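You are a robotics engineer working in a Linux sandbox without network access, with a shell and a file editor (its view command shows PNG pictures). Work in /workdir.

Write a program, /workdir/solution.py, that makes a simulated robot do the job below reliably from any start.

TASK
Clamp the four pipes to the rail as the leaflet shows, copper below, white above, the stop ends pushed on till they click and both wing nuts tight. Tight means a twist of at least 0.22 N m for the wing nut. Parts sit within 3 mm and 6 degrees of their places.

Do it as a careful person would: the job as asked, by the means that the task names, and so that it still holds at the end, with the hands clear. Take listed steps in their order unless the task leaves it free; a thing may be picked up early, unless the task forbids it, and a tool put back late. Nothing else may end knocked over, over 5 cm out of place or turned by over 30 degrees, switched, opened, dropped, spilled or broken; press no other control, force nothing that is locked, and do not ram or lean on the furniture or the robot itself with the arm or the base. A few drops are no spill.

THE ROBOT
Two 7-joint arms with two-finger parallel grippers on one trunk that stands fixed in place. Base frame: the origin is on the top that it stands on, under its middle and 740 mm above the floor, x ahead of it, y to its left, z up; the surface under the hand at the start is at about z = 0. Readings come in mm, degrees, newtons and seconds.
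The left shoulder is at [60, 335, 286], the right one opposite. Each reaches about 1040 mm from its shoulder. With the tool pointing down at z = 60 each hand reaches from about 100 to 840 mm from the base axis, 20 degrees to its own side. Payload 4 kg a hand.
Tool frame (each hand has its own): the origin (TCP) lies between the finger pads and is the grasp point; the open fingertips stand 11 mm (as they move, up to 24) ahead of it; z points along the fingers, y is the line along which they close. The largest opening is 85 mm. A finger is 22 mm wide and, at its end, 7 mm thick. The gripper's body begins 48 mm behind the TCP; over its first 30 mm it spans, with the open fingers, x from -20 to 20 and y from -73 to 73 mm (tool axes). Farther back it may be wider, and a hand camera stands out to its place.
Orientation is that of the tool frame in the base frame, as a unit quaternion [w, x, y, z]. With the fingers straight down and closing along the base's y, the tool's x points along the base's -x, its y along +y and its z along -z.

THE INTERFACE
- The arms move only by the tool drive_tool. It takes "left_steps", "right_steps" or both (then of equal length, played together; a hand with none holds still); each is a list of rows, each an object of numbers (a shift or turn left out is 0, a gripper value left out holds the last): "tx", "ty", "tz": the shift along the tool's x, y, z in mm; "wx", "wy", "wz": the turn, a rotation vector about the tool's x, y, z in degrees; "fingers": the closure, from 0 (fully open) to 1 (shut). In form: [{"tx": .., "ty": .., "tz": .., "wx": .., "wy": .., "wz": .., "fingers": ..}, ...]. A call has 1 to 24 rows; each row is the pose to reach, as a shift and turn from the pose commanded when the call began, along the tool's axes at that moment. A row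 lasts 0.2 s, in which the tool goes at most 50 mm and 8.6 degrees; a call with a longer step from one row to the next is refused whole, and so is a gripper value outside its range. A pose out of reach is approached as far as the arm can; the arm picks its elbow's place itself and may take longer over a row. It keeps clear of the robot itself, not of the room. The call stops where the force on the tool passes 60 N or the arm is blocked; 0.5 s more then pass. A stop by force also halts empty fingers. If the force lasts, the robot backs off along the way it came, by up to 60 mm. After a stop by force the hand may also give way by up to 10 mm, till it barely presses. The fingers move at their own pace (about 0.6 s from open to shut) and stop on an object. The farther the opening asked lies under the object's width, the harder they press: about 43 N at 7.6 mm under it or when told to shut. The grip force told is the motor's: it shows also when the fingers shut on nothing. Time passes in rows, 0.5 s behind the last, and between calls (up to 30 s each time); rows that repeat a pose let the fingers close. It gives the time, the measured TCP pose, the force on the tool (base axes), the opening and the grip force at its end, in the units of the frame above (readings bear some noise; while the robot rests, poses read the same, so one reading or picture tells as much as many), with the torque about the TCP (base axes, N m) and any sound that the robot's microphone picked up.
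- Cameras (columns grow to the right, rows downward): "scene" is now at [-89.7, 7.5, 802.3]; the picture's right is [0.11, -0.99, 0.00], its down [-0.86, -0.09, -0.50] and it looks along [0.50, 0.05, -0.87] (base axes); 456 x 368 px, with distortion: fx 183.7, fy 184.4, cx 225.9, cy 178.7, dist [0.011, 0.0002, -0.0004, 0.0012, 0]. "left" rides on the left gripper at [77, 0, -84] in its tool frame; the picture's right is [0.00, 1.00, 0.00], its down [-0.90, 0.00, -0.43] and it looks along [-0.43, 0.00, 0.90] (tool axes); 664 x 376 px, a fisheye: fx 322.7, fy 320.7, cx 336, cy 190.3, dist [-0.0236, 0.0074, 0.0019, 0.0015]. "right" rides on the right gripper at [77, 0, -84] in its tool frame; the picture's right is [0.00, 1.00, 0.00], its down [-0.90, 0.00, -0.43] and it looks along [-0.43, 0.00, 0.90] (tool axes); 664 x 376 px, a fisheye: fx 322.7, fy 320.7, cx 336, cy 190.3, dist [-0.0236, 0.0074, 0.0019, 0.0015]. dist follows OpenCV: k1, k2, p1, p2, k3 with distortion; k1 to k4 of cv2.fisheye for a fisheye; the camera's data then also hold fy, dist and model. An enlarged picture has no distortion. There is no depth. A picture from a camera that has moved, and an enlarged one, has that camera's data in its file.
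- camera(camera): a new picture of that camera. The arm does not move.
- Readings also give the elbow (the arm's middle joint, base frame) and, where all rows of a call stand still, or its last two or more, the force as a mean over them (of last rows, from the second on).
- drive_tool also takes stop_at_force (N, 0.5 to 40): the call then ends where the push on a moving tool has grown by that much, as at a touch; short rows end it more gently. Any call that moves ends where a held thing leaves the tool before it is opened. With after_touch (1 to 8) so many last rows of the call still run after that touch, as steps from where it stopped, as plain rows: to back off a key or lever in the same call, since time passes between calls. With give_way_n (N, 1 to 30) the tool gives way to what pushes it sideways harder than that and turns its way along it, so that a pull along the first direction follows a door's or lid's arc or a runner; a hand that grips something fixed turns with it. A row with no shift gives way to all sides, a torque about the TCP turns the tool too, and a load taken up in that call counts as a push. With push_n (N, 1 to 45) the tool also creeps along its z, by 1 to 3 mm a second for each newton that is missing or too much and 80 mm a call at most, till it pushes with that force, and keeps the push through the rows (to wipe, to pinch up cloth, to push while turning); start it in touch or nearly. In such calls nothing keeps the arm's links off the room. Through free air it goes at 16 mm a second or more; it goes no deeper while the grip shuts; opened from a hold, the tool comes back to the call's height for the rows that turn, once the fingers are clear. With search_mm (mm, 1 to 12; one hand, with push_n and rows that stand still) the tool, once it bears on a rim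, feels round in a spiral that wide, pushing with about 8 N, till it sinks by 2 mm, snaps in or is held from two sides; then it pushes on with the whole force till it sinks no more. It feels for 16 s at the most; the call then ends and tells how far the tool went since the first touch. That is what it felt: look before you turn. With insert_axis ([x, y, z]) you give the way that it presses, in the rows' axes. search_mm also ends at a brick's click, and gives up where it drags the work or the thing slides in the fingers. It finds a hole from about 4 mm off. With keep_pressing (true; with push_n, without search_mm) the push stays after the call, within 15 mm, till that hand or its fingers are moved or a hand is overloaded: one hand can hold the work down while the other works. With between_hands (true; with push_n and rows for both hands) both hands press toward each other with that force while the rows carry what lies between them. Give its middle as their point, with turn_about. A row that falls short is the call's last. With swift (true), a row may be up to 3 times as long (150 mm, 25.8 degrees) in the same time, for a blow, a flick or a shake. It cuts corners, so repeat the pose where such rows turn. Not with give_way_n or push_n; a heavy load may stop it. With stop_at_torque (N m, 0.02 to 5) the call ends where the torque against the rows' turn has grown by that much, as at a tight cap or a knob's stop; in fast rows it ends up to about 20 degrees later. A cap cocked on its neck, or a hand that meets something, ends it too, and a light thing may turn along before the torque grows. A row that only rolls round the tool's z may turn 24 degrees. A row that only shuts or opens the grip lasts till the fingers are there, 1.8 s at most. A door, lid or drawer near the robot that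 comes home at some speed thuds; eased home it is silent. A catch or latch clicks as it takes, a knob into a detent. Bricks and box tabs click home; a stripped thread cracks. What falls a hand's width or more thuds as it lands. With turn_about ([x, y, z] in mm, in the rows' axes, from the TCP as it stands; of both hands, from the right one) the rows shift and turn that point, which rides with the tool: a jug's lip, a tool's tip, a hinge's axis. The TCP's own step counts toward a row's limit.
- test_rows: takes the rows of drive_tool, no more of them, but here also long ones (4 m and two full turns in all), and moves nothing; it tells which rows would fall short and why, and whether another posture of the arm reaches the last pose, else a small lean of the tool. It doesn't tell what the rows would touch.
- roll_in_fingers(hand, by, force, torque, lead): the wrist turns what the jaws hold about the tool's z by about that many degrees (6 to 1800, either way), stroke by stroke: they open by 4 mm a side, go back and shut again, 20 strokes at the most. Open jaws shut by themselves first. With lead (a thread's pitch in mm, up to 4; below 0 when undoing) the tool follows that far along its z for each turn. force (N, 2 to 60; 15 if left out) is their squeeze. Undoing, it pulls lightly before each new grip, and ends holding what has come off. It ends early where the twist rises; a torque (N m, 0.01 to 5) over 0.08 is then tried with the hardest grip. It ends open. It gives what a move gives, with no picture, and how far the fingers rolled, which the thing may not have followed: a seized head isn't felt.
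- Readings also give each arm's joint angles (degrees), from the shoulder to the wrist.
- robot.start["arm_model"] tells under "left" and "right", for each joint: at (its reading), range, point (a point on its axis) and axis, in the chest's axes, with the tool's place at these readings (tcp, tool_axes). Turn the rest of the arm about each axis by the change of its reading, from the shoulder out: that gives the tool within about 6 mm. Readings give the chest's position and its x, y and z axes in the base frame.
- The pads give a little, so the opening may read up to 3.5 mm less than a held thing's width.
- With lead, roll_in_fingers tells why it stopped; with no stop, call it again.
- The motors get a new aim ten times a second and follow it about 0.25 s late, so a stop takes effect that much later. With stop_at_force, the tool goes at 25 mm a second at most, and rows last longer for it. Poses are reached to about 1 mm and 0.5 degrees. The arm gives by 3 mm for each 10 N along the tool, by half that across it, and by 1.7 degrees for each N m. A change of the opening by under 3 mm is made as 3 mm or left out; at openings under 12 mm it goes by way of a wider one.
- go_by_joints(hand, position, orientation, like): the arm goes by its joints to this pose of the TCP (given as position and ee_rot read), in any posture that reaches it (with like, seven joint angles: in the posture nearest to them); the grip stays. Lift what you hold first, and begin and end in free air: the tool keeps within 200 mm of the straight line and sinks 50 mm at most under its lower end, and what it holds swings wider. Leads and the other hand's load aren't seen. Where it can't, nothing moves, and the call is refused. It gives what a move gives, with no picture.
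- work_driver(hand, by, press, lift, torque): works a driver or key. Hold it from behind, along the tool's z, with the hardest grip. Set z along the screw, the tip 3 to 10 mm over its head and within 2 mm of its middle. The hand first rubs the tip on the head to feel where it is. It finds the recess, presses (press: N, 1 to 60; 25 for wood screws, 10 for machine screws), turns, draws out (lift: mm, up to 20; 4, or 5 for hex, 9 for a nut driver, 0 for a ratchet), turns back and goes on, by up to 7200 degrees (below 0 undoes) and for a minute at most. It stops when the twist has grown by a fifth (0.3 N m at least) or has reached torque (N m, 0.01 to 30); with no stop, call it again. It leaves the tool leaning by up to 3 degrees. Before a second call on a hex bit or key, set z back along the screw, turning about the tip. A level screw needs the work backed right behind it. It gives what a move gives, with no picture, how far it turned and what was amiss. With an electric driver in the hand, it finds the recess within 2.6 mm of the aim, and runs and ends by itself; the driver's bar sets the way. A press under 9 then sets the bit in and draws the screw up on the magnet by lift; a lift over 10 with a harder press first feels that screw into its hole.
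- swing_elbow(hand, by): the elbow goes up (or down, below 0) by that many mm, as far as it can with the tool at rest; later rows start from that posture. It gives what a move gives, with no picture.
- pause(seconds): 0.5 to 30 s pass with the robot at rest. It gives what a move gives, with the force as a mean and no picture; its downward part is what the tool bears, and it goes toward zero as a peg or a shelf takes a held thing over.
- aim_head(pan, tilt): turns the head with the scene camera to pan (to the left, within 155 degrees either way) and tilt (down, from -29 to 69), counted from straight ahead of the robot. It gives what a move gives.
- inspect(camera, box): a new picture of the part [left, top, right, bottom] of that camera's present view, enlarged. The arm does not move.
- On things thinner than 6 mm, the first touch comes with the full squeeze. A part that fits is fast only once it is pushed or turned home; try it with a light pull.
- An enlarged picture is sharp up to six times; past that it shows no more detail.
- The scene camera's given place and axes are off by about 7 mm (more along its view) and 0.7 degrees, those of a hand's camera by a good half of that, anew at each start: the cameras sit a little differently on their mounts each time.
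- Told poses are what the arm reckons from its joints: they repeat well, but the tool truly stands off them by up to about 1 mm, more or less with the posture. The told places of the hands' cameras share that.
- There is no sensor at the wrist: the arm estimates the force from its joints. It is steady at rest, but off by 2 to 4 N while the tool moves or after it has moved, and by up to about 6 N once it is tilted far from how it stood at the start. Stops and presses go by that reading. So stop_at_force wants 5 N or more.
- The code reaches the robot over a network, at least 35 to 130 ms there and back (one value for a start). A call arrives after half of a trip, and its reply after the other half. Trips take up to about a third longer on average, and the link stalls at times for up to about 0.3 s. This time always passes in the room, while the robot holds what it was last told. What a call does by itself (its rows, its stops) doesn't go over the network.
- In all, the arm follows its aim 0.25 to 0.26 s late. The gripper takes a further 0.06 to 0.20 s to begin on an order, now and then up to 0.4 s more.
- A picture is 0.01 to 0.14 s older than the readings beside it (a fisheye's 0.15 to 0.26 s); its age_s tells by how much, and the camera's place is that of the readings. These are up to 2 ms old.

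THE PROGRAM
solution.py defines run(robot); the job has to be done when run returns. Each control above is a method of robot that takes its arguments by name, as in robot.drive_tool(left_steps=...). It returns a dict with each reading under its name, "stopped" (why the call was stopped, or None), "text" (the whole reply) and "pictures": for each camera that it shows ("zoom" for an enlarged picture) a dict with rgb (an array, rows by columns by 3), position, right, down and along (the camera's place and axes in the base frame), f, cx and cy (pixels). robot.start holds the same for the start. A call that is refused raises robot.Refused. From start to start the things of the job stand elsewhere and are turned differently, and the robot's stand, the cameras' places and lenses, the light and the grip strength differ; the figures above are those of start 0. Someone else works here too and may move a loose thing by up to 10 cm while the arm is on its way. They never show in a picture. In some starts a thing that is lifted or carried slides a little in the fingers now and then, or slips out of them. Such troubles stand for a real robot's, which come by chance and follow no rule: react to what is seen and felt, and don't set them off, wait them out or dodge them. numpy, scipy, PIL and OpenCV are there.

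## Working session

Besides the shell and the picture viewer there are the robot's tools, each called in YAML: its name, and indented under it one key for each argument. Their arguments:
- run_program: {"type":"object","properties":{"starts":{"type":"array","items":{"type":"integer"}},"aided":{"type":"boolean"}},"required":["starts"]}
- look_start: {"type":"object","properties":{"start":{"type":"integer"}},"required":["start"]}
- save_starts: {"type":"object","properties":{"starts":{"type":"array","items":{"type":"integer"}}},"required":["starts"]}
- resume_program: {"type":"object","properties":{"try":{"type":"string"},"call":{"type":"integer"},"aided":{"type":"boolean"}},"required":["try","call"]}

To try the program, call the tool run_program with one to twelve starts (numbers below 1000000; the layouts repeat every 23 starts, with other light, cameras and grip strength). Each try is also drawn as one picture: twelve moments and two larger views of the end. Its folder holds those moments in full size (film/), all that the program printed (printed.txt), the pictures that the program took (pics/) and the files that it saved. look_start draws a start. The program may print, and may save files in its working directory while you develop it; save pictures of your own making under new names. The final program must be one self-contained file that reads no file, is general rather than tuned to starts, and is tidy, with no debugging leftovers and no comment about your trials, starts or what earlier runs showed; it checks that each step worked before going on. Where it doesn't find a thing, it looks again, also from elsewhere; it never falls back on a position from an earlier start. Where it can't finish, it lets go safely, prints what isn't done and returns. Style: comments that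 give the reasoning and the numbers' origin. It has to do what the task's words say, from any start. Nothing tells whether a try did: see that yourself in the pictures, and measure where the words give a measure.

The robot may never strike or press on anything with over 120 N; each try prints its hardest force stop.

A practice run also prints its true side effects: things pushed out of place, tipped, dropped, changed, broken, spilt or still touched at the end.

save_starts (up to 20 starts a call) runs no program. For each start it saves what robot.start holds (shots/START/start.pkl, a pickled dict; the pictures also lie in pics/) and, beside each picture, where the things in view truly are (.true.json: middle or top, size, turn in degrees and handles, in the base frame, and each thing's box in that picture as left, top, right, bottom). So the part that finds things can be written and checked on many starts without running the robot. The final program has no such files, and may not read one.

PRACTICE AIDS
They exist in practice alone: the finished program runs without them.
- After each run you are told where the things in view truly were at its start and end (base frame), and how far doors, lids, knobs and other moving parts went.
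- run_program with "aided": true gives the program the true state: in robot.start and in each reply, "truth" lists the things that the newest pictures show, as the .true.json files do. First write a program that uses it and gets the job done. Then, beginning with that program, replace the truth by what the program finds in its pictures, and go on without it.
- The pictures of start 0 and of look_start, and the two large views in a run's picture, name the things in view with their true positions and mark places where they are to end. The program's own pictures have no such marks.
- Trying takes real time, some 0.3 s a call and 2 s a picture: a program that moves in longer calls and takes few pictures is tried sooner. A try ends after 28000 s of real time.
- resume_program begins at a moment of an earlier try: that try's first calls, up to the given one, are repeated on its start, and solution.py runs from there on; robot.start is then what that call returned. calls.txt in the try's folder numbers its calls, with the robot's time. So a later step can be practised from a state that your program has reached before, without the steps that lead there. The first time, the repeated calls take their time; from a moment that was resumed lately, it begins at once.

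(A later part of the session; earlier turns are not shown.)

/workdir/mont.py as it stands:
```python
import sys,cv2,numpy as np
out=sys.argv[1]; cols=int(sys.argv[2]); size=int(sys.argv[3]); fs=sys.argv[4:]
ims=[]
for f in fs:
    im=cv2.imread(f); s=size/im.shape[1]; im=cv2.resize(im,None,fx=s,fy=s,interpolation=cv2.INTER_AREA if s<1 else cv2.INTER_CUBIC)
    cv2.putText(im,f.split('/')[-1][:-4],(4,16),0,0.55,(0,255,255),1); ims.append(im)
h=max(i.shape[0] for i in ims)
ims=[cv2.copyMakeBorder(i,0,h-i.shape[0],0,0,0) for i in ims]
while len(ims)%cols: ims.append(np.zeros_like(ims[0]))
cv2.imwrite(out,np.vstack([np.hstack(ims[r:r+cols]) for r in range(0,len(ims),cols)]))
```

```bash
cd /workdir && grep -v '^   ??' runs/034_start8/printed.txt | awk '/SAVED 8/{f=1} f' | cut -c1-220 | head -80; ls runs/034_start8 | head -100 | tr '\n' ' '
```

```text
SAVED 8 call 417 cpu 96 wall 816
[420 665s] examine white pipe 0.85 [-0.15  0.16 -0.   -0.   -0.    0.05]
[420 665s] pick right white pipe 1.45 [ 747.52 -401.08   38.19] [-159.6    0. ] 42 True
[424 674s]   short 0.11 [0.5 1.4 0. ]
[429 680s] in hand white pipe 0.58 [-0.    0.12 -9.92  0.    5.9   0.  ] 22
[432 684s]   seat 9.77 [-0.4  1.7  1.3]
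Setback: the white pipe came to rest 10 mm off its height.
[432 684s] SETBACK the white pipe came to rest 10 mm off its height
[435 687s] set down 1.09 [440.    70.    13.28] [-180.      5.89]
[438 690s] in hand white pipe 0.64 [-0.   -0.32 -0.27 -0.    0.16 -0.  ] 22
[441 695s]   short 9.19 [0.3 1.7 1.1]
[443 697s] set down 0.96 [440.    70.    13.28] [-60.     6.05]
[446 703s] in hand white pipe 0.6 [-0.   -0.32 -0.14 -0.    0.91 -0.  ] 22
[449 708s]   short 9.39 [-0.2  0.1  2.1]
[451 710s] set down 0.66 [440.    70.    13.27] [0.   6.95]
[454 715s] in hand white pipe 0.98 [ 0.   -1.42  8.39 -0.   -1.52 -0.  ] 22
[456 720s]   short 1.01 [-0.2  0.6  1.8]
[464 730s] review white pipe 0.25 0.2 [17.37 -0.51  0.   -0.   -0.   -0.07]
[467 733s] examine white pipe 0.85 [-0.98  0.77 -0.   -0.    0.    0.44]
[467 733s] pick right white pipe 0.36 [439.02  70.77  26.46] [0.44 0.  ] 42 True
[471 741s]   short -0.16 [-1.1  0.3  1.6]
[477 751s] in hand white pipe 0.56 [-0.    0.21 -9.14  0.    7.19  0.  ] 22
[480 755s]   seat 9.0 [-0.5  1.   1.1]
Setback: the white pipe came to rest 9 mm off its height.
[480 755s] SETBACK the white pipe came to rest 9 mm off its height
[483 758s] set down 1.54 [440.    70.    13.26] [0.   7.19]
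[487 766s] in hand white pipe 0.98 [ 0.   -1.37  8.38 -0.   -1.59 -0.  ] 22
[489 772s]   short -0.17 [ 0.4 -0.3  0.5]
[497 782s] review white pipe 0.22 0.19 [-12.45  -0.37  -0.     0.     0.    -0.17]
[500 785s] examine white pipe 0.68 [-0.54  1.06 -0.   -0.    0.    0.29]
[500 785s] pick right white pipe 0.36 [439.46  71.06  26.46] [0.29 0.  ] 42 True
[504 793s]   short 0.25 [-0.9  0.8  2.3]
[511 805s] in hand white pipe 0.49 [-0.    0.26 -9.27  0.    7.87  0.  ] 22
[514 809s]   seat 9.83 [-0.7  0.8  2.8]
Setback: the white pipe came to rest 10 mm off its height.
[514 809s] SETBACK the white pipe came to rest 10 mm off its height
[517 812s] set down 1.54 [440.    70.    13.25] [0.   7.86]
[521 820s] in hand white pipe 1.0 [ 0.   -1.37  8.82 -0.   -1.8  -0.  ] 22
[523 825s]   short -0.07 [-0.3  0.8  1. ]
[531 835s] review white pipe 0.24 0.21 [17.4 -0.6  0.  -0.  -0.  -0.1]
[534 838s] examine white pipe 0.81 [ 0.49  0.6   0.   -0.    0.    0.36]
[534 838s] pick right white pipe 0.36 [440.49  70.6   26.44] [0.36 0.  ] 42 True
[538 846s]   short -0.24 [-0.4  1.5  2.9]
[544 857s] in hand white pipe 0.58 [-0.    0.36 -9.49  0.    6.95  0.  ] 22
[547 860s]   seat 12.05 [ 0.3 -0.5  1.3]
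Setback: the white pipe came to rest 12 mm off its height.
[547 860s] SETBACK the white pipe came to rest 12 mm off its height
[550 864s] set down 1.54 [440.    70.    13.27] [0.   6.96]
[554 872s] in hand white pipe 1.0 [ 0.   -1.32 11.28 -0.   -1.75 -0.  ] 22
[556 877s]   short 0.27 [-0.8  0.1  1.4]
[564 887s] review white pipe 0.22 0.19 [-12.53  -0.27  -0.     0.     0.    -0.33]
[567 890s] examine white pipe 0.74 [ 0.94  1.05  0.   -0.    0.    0.39]
[567 890s] pick right white pipe 0.36 [440.94  71.05  26.46] [0.39 0.  ] 42 True
[571 898s]   short 0.14 [-0.3  0.5  2.5]
[577 909s] in hand white pipe 0.48 [-0.    0.52 -8.61  0.    7.82  0.  ] 22
[580 912s]   seat 12.79 [ 1.   0.1 -0.2]
Setback: the white pipe came to rest 13 mm off its height.
[580 912s] SETBACK the white pipe came to rest 13 mm off its height
[583 916s] set down 1.54 [440.    70.    13.25] [0.   7.81]
[587 924s] in hand white pipe 0.98 [ 0.   -1.36 11.79 -0.   -1.55 -0.  ] 22
[589 929s]   short 0.24 [2.1 0.8 1.8]
[597 938s] review white pipe 0.2 0.19 [-13.    -0.47  -0.     0.     0.    -0.27]
[600 941s] examine white pipe 0.66 [ 0.25  0.87  0.   -0.    0.    0.23]
[600 941s] pick right white pipe 0.36 [440.25  70.87  26.45] [0.23 0.  ] 42 True
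[604 950s]   short 0.05 [-0.1  1.1  1.4]
[611 962s] in hand white pipe 0.54 [-0.    0.28 -9.33  0.    7.28  0.  ] 22
[614 965s]   seat 9.79 [-0.6  0.7  1.8]
Setback: the white pipe came to rest 10 mm off its height.
[614 965s] SETBACK the white pipe came to rest 10 mm off its height
[617 968s] set down 1.54 [440.    70.    13.26] [0.   7.28]
[621 976s] in hand white pipe 1.0 [ 0.   -1.33  9.18 -0.   -1.02 -0.  ] 22
[623 982s]   short -0.36 [-0.4  1.   0.9]
[631 992s] review white pipe 0.23 0.21 [17.52 -0.7   0.   -0.   -0.   -0.09]
[634 995s] examine white pipe 0.88 [-0.26  0.05 -0.   -0.    0.    0.5 ]
[634 995s] pick right white pipe 0.36 [439.74  70.05  26.45] [0.5 0. ] 42 True
[638 1003s]   short 0.05 [0.4 2.1 2.1]
[644 1014s] in hand white pipe 0.52 [-0.    0.39 -9.21  0.    8.27  0.  ] 22
[647 1018s]   seat 9.28 [-0.3  1.9  1.1]
Setback: the white pipe came to rest 9 mm off its height.
[647 1018s] SETBACK the white pipe came to rest 9 mm off its height
calls.txt film film.png fit_0094.jpg fit_0094.pkl fit_0112.jpg fit_0112.pkl fit_0115.jpg fit_0115.pkl fit_0124.jpg fit_0124.pkl fit_0132.jpg fit_0132.pkl fit_0135.jpg fit_0135.pkl fit_0144.jpg fit_0144.pkl fit_0152.jpg fit_0152.pkl fit_0155.jpg fit_0155.pkl fit_0164.jpg fit_0164.pkl fit_0171.jpg fit_0171.pkl fit_0181.jpg fit_0181.pkl fit_0188.jpg fit_0188.pkl fit_0197.jpg fit_0197.pkl fit_0204.jpg fit_0204.pkl fit_0207.jpg fit_0207.pkl fit_0216.jpg fit_0216.pkl fit_0223.jpg fit_0223.pkl fit_0228.jpg fit_0228.pkl fit_0237.jpg fit_0237.pkl fit_0243.jpg fit_0243.pkl fit_0277.jpg fit_0277.pkl fit_0288.jpg fit_0288.pkl fit_0291.jpg fit_0291.pkl fit_0301.jpg fit_0301.pkl fit_0310.jpg fit_0310.pkl fit_0320.jpg fit_0320.pkl fit_0332.jpg fit_0332.pkl fit_0341.jpg fit_0341.pkl fit_0347.jpg fit_0347.pkl fit_0375.jpg fit_0375.pkl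 fit_0378.jpg fit_0378.pkl fit_0389.jpg fit_0389.pkl fit_0397.jpg fit_0397.pkl fit_0400.jpg fit_0400.pkl fit_0409.jpg fit_0409.pkl fit_0417.jpg fit_0417.pkl fit_0420.jpg fit_0420.pkl fit_0429.jpg fit_0429.pkl fit_0438.jpg fit_0438.pkl fit_0446.jpg fit_0446.pkl fit_0454.jpg fit_0454.pkl fit_0464.jpg fit_0464.pkl fit_0467.jpg fit_0467.pkl fit_0477.jpg fit_0477.pkl fit_0487.jpg fit_0487.pkl fit_0497.jpg fit_0497.pkl fit_0500.jpg fit_0500.pkl fit_0511.jpg 
```

```bash
cd /workdir && python mont.py /tmp/m.png 2 800 runs/034_start8/fit_0429.jpg runs/034_start8/fit_0438.jpg runs/034_start8/fit_0454.jpg runs/034_start8/fit_0477.jpg runs/034_start8/fit_0487.jpg runs/034_start9/$(grep 'in hand white' runs/034_start9/printed.txt | head -1 | sed 's/\[\([0-9]*\).*/fit_0\1.jpg/'); grep -h 'in hand .* pipe' runs/03[34]*/printed.txt | cut -c1-120
```

```text
[144 255s] in hand copper pipe 0.94 [ 0.   -0.49 -0.61  0.   -0.12 -0.  ] 22
[163 286s] in hand copper pipe 1.0 [-0.   -0.5  -0.29  0.   -0.15 -0.  ] 22
[361 610s] in hand white pipe 0.98 [-0.   -0.4  -0.14  0.    0.92  0.  ] 22
[380 642s] in hand white pipe 1.0 [ 0.   -0.49 -0.12 -0.    0.33  0.  ] 22
[150 252s] in hand copper pipe 1.0 [ 0.   -0.14  0.35  0.    0.13  0.  ] 22
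[170 288s] in hand copper pipe 0.97 [ 0.   -0.05  0.5   0.    0.53  0.  ] 22
[361 591s] in hand white pipe 0.93 [-0.   -0.09  0.06 -0.    0.24  0.  ] 22
[432 709s] in hand white pipe 0.94 [ 0.   -0.21 -1.36  0.   -0.18 -0.  ] 22
[149 275s] in hand copper pipe 0.96 [ 0.   -0.29 -0.04 -0.    0.3  -0.  ] 22
[169 309s] in hand copper pipe 0.94 [ 0.   -0.27  0.26 -0.    0.01 -0.  ] 22
[153 257s] in hand copper pipe 1.0 [0.   0.22 0.9  0.   0.7  0.  ] 22
[173 288s] in hand copper pipe 1.0 [-0.    0.09  1.42 -0.   -0.06  0.  ] 22
[377 587s] in hand white pipe 0.91 [ 0.   -0.06  0.79 -0.    0.81 -0.  ] 22
[396 614s] in hand white pipe 0.98 [ 0.   -0.    0.05 -0.    0.82 -0.  ] 22
[148 264s] in hand copper pipe 1.0 [ 0.   -0.36 -0.39  0.   -0.4  -0.  ] 21
[167 297s] in hand copper pipe 1.0 [ 0.   -0.25 -0.29 -0.   -0.17  0.  ] 21
[436 734s] in hand white pipe 0.97 [ 0.   -0.33 -1.06  0.   -0.29 -0.  ] 21
[473 785s] in hand white pipe 0.88 [-0.   -0.26 -0.66  0.    0.41  0.  ] 21
[498 830s] in hand white pipe 0.76 [-0.    0.2  -2.44  0.    3.38  0.  ] 21
[132 252s] in hand copper pipe 0.94 [ 0.   -0.57 -0.76  0.   -0.85 -0.  ] 22
[152 285s] in hand copper pipe 0.98 [-0.   -0.42 -0.    0.    0.16  0.  ] 22
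[363 631s] in hand white pipe 1.0 [ 0.   -0.52 -0.61  0.   -0.13 -0.  ] 22
[382 662s] in hand white pipe 0.95 [-0.   -0.41 -2.01 -0.    1.52 -0.  ] 22
[194 334s] in hand copper pipe 0.94 [-0.   -0.17  0.48  0.   -0.03 -0.  ] 22
[213 366s] in hand copper pipe 0.96 [ 0.   -0.11 -0.3  -0.   -0.61  0.  ] 22
[389 635s] in hand white pipe 0.97 [ 0.   -0.16  0.36 -0.    0.44 -0.  ] 22
[408 667s] in hand white pipe 0.97 [ 0.   -0.25  0.75 -0.    1.   -0.  ] 22
[197 325s] in hand copper pipe 0.96 [-0.   -1.45  0.53  0.    0.12 -0.  ] 22
[216 354s] in hand copper pipe 0.95 [-0.   -1.37  1.87  0.    0.03 -0.  ] 22
[429 680s] in hand white pipe 0.58 [-0.    0.12 -9.92  0.    5.9   0.  ] 22
[438 690s] in hand white pipe 0.64 [-0.   -0.32 -0.27 -0.    0.16 -0.  ] 22
[446 703s] in hand white pipe 0.6 [-0.   -0.32 -0.14 -0.    0.91 -0.  ] 22
[454 715s] in hand white pipe 0.98 [ 0.   -1.42  8.39 -0.   -1.52 -0.  ] 22
[477 751s] in hand white pipe 0.56 [-0.    0.21 -9.14  0.    7.19  0.  ] 22
[487 766s] in hand white pipe 0.98 [ 0.   -1.37  8.38 -0.   -1.59 -0.  ] 22
[511 805s] in hand white pipe 0.49 [-0.    0.26 -9.27  0.    7.87  0.  ] 22
[521 820s] in hand white pipe 1.0 [ 0.   -1.37  8.82 -0.   -1.8  -0.  ] 22
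[544 857s] in hand white pipe 0.58 [-0.    0.36 -9.49  0.    6.95  0.  ] 22
[554 872s] in hand white pipe 1.0 [ 0.   -1.32 11.28 -0.   -1.75 -0.  ] 22
[577 909s] in hand white pipe 0.48 [-0.    0.52 -8.61  0.    7.82  0.  ] 22
[587 924s] in hand white pipe 0.98 [ 0.   -1.36 11.79 -0.   -1.55 -0.  ] 22
[611 962s] in hand white pipe 0.54 [-0.    0.28 -9.33  0.    7.28  0.  ] 22
[621 976s] in hand white pipe 1.0 [ 0.   -1.33  9.18 -0.   -1.02 -0.  ] 22
[644 1014s] in hand white pipe 0.52 [-0.    0.39 -9.21  0.    8.27  0.  ] 22
[654 1029s] in hand white pipe 1.0 [ 0.   -1.34  9.08 -0.   -1.18 -0.  ] 22
[170 317s] in hand copper pipe 1.0 [-0.   -0.25  2.73  0.   -0.32 -0.  ] 22
[191 352s] in hand copper pipe 0.95 [-0.   -0.21 -0.08  0.   -0.32 -0.  ] 22
[393 643s] in hand white pipe 0.86 [-0.   -0.17 -0.29  0.    0.53  0.  ] 22
[412 675s] in hand white pipe 0.93 [ 0.   -0.16 -0.98 -0.    0.32  0.  ] 22
```

View /tmp/m.png

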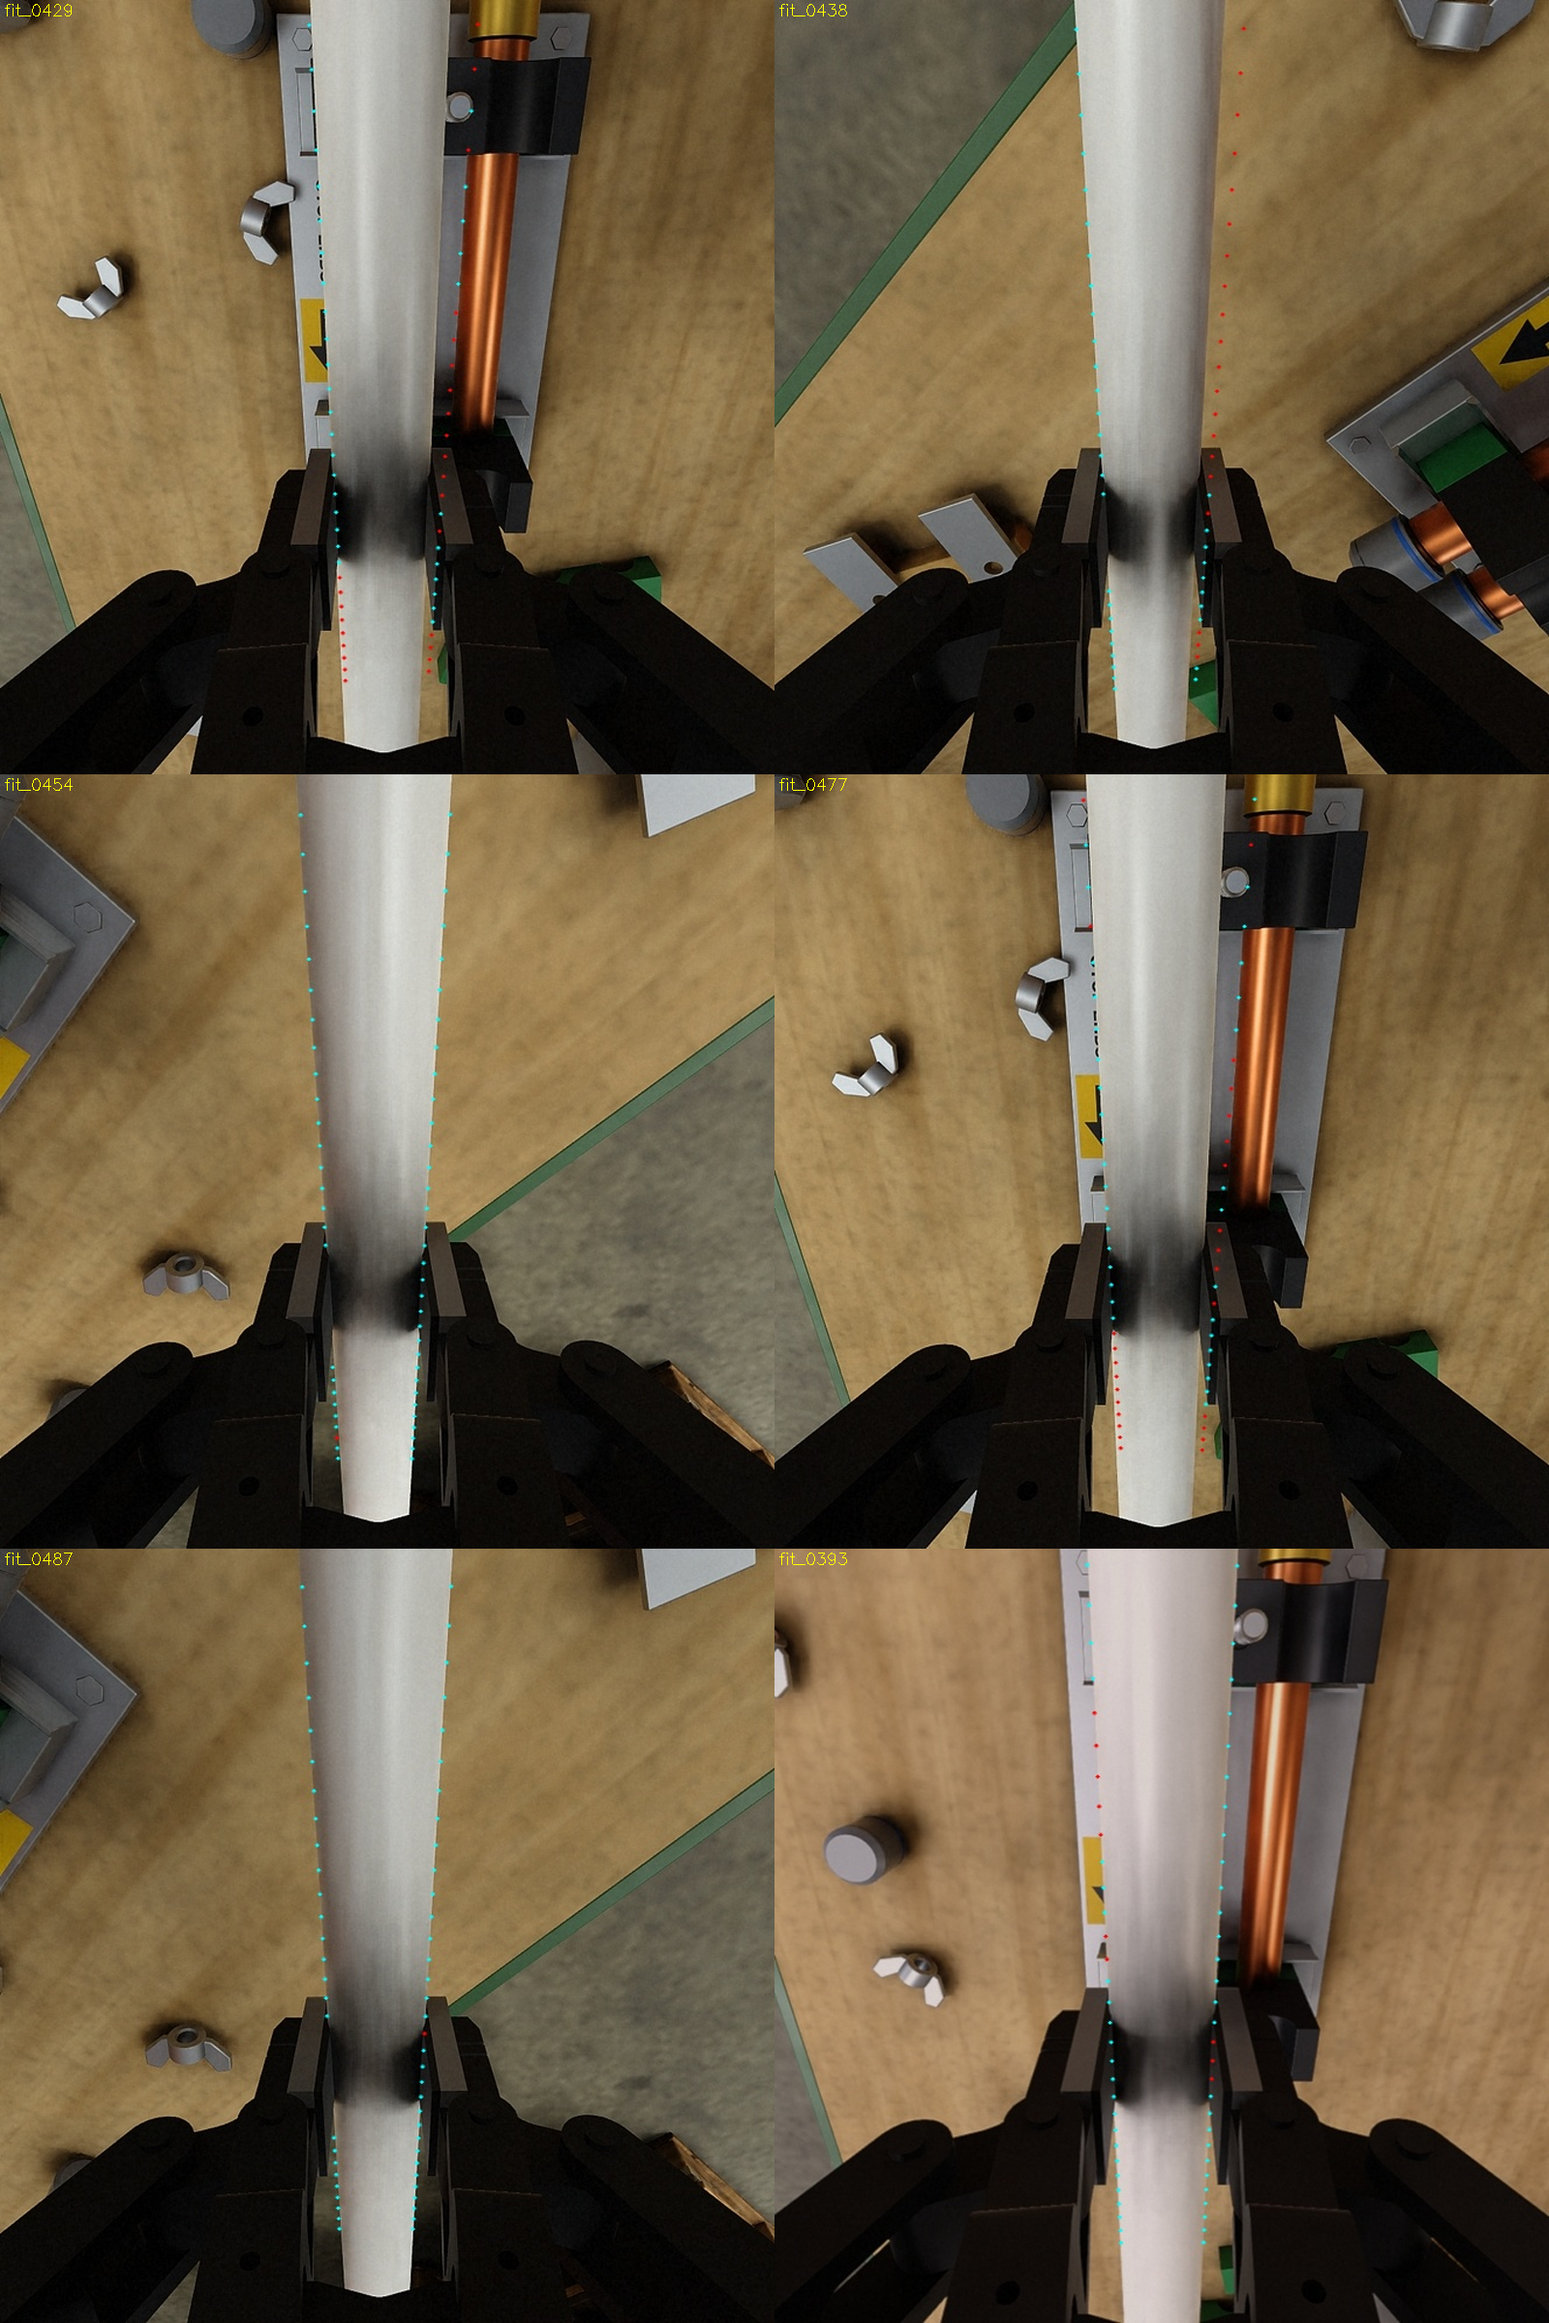

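```bash
cd /workdir && grep -H 'SETBACK\|!!' runs/03[34]*/printed.txt | grep -v snap | grep -v start8 | cut -c1-200; grep -v '^   ??' runs/034_start4/printed.txt | awk '/SAVED 15/{f=1} f' | cut -c1-220 | head -30; grep -v '^   ??' runs/034_start5/printed.txt | awk '/SAVED 8/{f=1} f' | cut -c1-220 | head -30
```

```text
runs/033_start2/printed.txt:[1011 1686s] SETBACK no wing nut could be got ready
runs/033_start2/printed.txt:[1292 2201s] SETBACK no wing nut could be got ready
runs/033_start2/printed.txt:SETBACK TEST TIME LIMIT
runs/033_start3/printed.txt:[281 491s] SETBACK something is in the stop end's way
runs/033_start3/printed.txt:[324 554s] SETBACK something is in the stop end's way
runs/033_start3/printed.txt:[367 617s] SETBACK something is in the stop end's way
runs/033_start3/printed.txt:[410 681s] SETBACK something is in the stop end's way
runs/033_start3/printed.txt:[453 744s] SETBACK something is in the stop end's way
runs/033_start3/printed.txt:[499 816s] SETBACK something is in the stop end's way
runs/033_start3/printed.txt:[543 885s] SETBACK something is in the stop end's way
runs/033_start3/printed.txt:SETBACK the stop end couldn't be fitted
runs/034_start4/printed.txt:   !! 639 drive_tool None stopped in row 7 (right hand): the held thing left the tool; the commanded pose is now the measured one
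runs/034_start4/printed.txt:[639 968s] SETBACK the cover slipped out of the right hand
runs/034_start4/printed.txt:SETBACK no cover is in sight and within reach
runs/034_start5/printed.txt:[183 324s] SETBACK the right hand closed to 0 mm instead of 30
runs/034_start5/printed.txt:   !! 357 drive_tool None stopped in row 4 (right hand): the held thing left the tool; the commanded pose is now the measured one
runs/034_start5/printed.txt:[357 606s] SETBACK the black clamp slipped out of the right hand
runs/034_start5/printed.txt:[457 762s] SETBACK the right arm has no way to [ 418. -114.  211.]
runs/034_start5/printed.txt:SETBACK no wing nut is in sight and within reach
runs/034_start7/printed.txt:[99 184s] SETBACK the right hand closed to 0 mm instead of 30
runs/034_start7/printed.txt:[668 1073s] SETBACK the wing nut slipped out of the right hand
runs/034_start9/printed.txt:   !! 579 drive_tool None stopped in row 4 (right hand): the held thing left the tool; the commanded pose is now the measured one
runs/034_start9/printed.txt:[579 928s] SETBACK the green clamp half slipped out of the right hand
SAVED 15 call 627 cpu 97 wall 1249
[630 955s] examine cover 0.93 [-1.83  0.51 -0.   -0.   -0.    0.11]
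[630 955s] pick right cover 2.02 [280.81 208.5   38.43] [-163.24    0.  ] 40 True
[635 964s]   short -0.23 [ 1.3 -0.4  0. ]
   !! 639 drive_tool None stopped in row 7 (right hand): the held thing left the tool; the commanded pose is now the measured one
Setback: the cover slipped out of the right hand.
[639 968s] SETBACK the cover slipped out of the right hand
[649 976s] review cover 0.45 0.09 [-0.69 -1.58  0.15  0.39 -0.06  0.73]
Traceback (most recent call last):
  File "solution.py", line 2017, in run
    try: job.fit(kind,goal)
         ~~~~~~~^^^^^^^^^^^
  File "solution.py", line 1888, in fit
    plan = self.fetch(kind, goal, [self.pusher] if kind is STOP_END else self.arms)
  File "solution.py", line 1526, in fetch
    raise Hopeless(f"no {kind.name} is in sight and within reach")
<run_path>.Hopeless: no cover is in sight and within reach
SETBACK no cover is in sight and within reach
SAVED 8 call 424 cpu 96 wall 826
[427 718s] examine white pipe 0.81 [-0.35  0.07  0.    0.    0.   -0.06]
[427 718s] pick right white pipe 1.99 [ 781.43 -298.5    40.21] [-116.45  -15.  ] 42 True
[431 727s]   short -0.22 [0.2 0.9 2.5]
[436 734s] in hand white pipe 0.97 [ 0.   -0.33 -1.06  0.   -0.29 -0.  ] 21
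[438 739s]   seat 0.33 [-0.1  2.   1.9]
[443 745s] review white pipe 0.71 0.91 [-0.47 -0.64  0.    0.    0.   -0.05]
SAVED 9 call 443 cpu 98 wall 855
[446 749s] examine white pipe 0.81 [ 0.11  0.26 -0.   -0.   -0.   -0.09]
[446 749s] pick right white pipe 3.94 [ 826.31 -343.02   40.45] [63.48 30.  ] 42 True
[450 759s]   short -0.35 [ 1.4 -0.3  1.2]
Setback: the right arm has no way to [ 418. -114.  211.].
[457 762s] SETBACK the right arm has no way to [ 418. -114.  211.]
[460 769s] set down 2.42 [335.  105.   13.3] [ 0. 30.]
[465 769s] set down 2.43 [475.  105.   13.3] [ 0. 30.]
[470 769s] set down 2.45 [405.  140.   13.3] [-240.   30.]
[473 785s] in hand white pipe 0.88 [-0.   -0.26 -0.66  0.    0.41  0.  ] 21
[475 791s]   short -1.02 [ 2.7 -0.1  1.9]
[484 807s] review white pipe 0.19 0.16 [17.94  1.52  0.    0.   -0.    0.27]
[487 810s] examine white pipe 0.87 [-0.34 -0.84 -0.   -0.    0.    0.1 ]
[487 810s] pick right white pipe 0.35 [404.1  139.88  26.49] [-59.9   0. ] 42 True
[491 819s]   short 0.01 [1.  0.8 2.8]
[498 830s] in hand white pipe 0.76 [-0.    0.2  -2.44  0.    3.38  0.  ] 21
[501 836s]   seat 2.61 [0.  0.6 3.7]
[506 842s] review white pipe 0.78 0.91 [-0.51 -0.69  0.    0.    0.   -0.13]
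SAVED 10 call 506 cpu 115 wall 957
[511 852s] examine stop end 0.94 [ -0.    -0.45  -0.35 -87.43  -0.     0.  ]
[511 852s] pick left stop end 6.27 [495.61  -1.22  26.  ] [-113.13   45.  ] 50 False
[515 859s]   short -0.1 [-0.6 -0.2 -0.5]
[517 862s] set down 2.89 [475.  105.   14.8] [ 60. -45.]
```

```bash
cd /workdir && ls runs/034_start4/pics | tail -30 | tr '\n' ' '; sed -n 630,650p runs/034_start4/calls.txt | cut -c1-200
```

```text
947_right.json 947_right.png 950_right.json 950_right.png 954_right.json 954_right.png 957_right.json 957_right.png 960_right.json 960_right.png 963_right.json 963_right.png 966_right.json 966_right.png 972_left.json 972_left.png 975_left.json 975_left.png 978_left.json 978_left.png 981_left.json 981_left.png 984_left.json 984_left.png 988_left.json 988_left.png 991_left.json 991_left.png 998_right.json 998_right.png 630 955.5 s inspect
631 956.1 s test_rows
632 957.6 s drive_tool
633 958.7 s drive_tool
634 962.9 s drive_tool
635 963.8 s drive_tool
636 965.0 s drive_tool
637 966.3 s drive_tool
638 966.6 s test_rows
639 968.5 s drive_tool
640 969.3 s drive_tool
641 970.2 s drive_tool
642 971.4 s drive_tool
643 972.4 s drive_tool
644 972.5 s test_rows
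645 974.0 s drive_tool
646 974.0 s camera
647 974.5 s test_rows
648 975.7 s drive_tool
649 975.7 s inspect
650 976.1 s test_rows
```

```bash
cd /workdir && python mont.py /tmp/m.png 2 780 runs/034_start4/fit_0649.jpg runs/034_start4/pics/646_right.png; grep -n "" runs/034_start5/printed.txt | sed -n '/183 324s/,+6p;/357 606s/,+8p' | cut -c1-200;  grep -B6 -A6 'SETBACK' runs/034_start7/printed.txt | grep -v '??' | cut -c1-200; grep -B3 -A8 'SETBACK' runs/034_start9/printed.txt | grep -v '??' | cut -c1-200
```

```text
62:[183 324s] SETBACK the right hand closed to 0 mm instead of 30
63:[194 338s] review stop end 0.18 0.05 [-23.43  -0.57  -0.    -0.     0.     0.  ]
64:[194 338s] review copper pipe 0.89 0.79 [-0.14 -0.56  0.   -0.   -0.   -0.26]
65:[197 344s] examine stop end 0.95 [-0.   -0.24  1.57 82.08  0.    0.  ]
66:[197 344s] pick right stop end 6.77 [695.38 -45.69  26.  ] [-215.53  -45.  ] 50 False
67:[202 357s]   short 0.3 [ 0.  -0.1  2.2]
68:[204 360s] set down 3.16 [510.  105.   14.8] [-240.   45.]
130:[357 606s] SETBACK the black clamp slipped out of the right hand
131:[367 619s] review black clamp 0.36 0.2 [ 0.37 -0.86 -0.14 -0.15 -0.38  0.14]
132:[372 626s] examine black clamp 0.93 [   0.41   -0.     -0.18    0.   -179.65    0.  ]
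133:[372 626s] pick left black clamp 12.28 [326.38 280.24  24.68] [-100.58   45.  ] 64 False
134:[376 633s]   short -0.18 [-1.2 -1.1  2.4]
135:[378 636s] set down 5.97 [475. 105.  47.] [-120.  -45.]
136:[381 642s] in hand black clamp 0.99 [-0.96  0.11 -0.59  0.    0.12 -0.  ] 44
137:[383 648s]   short 0.27 [-2.2 -0.4  3.4]
138:[391 662s] examine black clamp 1.0 [ 0.   -1.08 -0.38  0.26 -0.    0.  ]
[90 166s]   white pipe [ 759. -398.   25.] 0.6
SAVED 0 call 90 cpu 57 wall 227
[93 174s] examine green clamp half 0.94 [-1.73 -0.26 -0.   -0.    0.   -0.48]
[93 174s] pick right green clamp half 2.74 [359.74 107.92  30.93] [-158.3    0. ] 50 True
[97 181s]   short -0.03 [ 0.4 -0.9  0.7]
Setback: the right hand closed to 0 mm instead of 30.
[99 184s] SETBACK the right hand closed to 0 mm instead of 30
[109 194s] review green clamp half 0.28 0.0 [ 0.81  0.78  0.16  0.13 -0.23  2.39]
[112 198s] examine green clamp half 0.96 [-0.03 -0.36  0.    0.   -0.    0.16]
[112 198s] pick right green clamp half 2.75 [303.64  91.78  30.93] [-157.79    0.  ] 50 True
[116 206s]   short -0.23 [ 1.3  0.6 -0.2]
[121 212s] in hand green clamp half 0.99 [-0.6  -0.39  0.68 -0.   -0.58  0.  ] 30
[123 216s]   entry [0. 0.] -0.4 [0.1 1.2 0. ]
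--
[656 1052s] examine wing nut 0.96 [  3.27   0.     1.47   0.     1.51 -19.05]
[656 1052s] pick right wing nut 6.52 [422.01  66.26  24.88] [ 1.63 45.  ] 62 False
[660 1058s]   short 0.42 [ 1.2  0.7 -2.1]
[662 1061s] set down 2.08 [440.    70.     8.32] [-30.   -45.42]
[665 1066s] in hand wing nut 0.98 [-0.88 -0.26  2.18  0.   -0.72 -0.  ] 41
Setback: the wing nut slipped out of the right hand.
[668 1073s] SETBACK the wing nut slipped out of the right hand
[679 1089s] review wing nut 0.23 0.78 [-0.28 -0.06  5.92  0.   -0.   -2.13]
[682 1094s] examine wing nut 0.97 [-0.51 -0.09  0.   -0.   -0.   -0.52]
[682 1094s] pick right wing nut 2.3 [427.63  76.6   27.18] [-30.27   0.  ] 38 True
[686 1102s]   short -0.58 [-0.4  1.9  0.4]
[691 1108s] in hand wing nut 0.97 [ 0.02 -0.17 -0.46  0.   -0.69 -0.  ] 18
[695 1115s]   touch [0. 0.] -0.75 144.1 [-0.5  0.8  1.1]
[577 925s]   short 0.57 [-0.1 -0.3  1.2]
   !! 579 drive_tool None stopped in row 4 (right hand): the held thing left the tool; the commanded pose is now the measured one
Setback: the green clamp half slipped out of the right hand.
[579 928s] SETBACK the green clamp half slipped out of the right hand
[589 938s] review green clamp half 0.2 0.0 [ 0.05  0.09 -0.06 -0.06 -0.03  0.16]
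[592 941s] examine green clamp half 1.0 [-0.23 -0.49 -0.   -0.    0.   -0.09]
[592 941s] pick right green clamp half 1.72 [127.89  46.44  30.93] [-128.11    0.  ] 50 True
[596 947s]   short 0.27 [-0.6  0.   1.1]
[601 952s] in hand green clamp half 0.98 [-1.46 -0.27  3.86 -0.    0.67  0.  ] 30
[603 956s]   entry [0. 0.] -0.1 [ 0.1 -0.8  0.3]
[604 959s]   seat 0.3 [-0.7 -0.4  1.6]
[609 962s] review green clamp half 0.87 0.99 [ 0.9  -0.22 -0.4  -0.15  0.29  0.36][ WARN:0@0.012] global loadsave.cpp:275 findDecoder imread_('runs/034_start4/pics/646_right.png'): can't open/read file: check file path/integrity
Traceback (most recent call last):
  File "/workdir/mont.py", line 5, in <module>
    im=cv2.imread(f); s=size/im.shape[1]; im=cv2.resize(im,None,fx=s,fy=s,interpolation=cv2.INTER_AREA if s<1 else cv2.INTER_CUBIC)
                             ^^^^^^^^
AttributeError: 'NoneType' object has no attribute 'shape'
```

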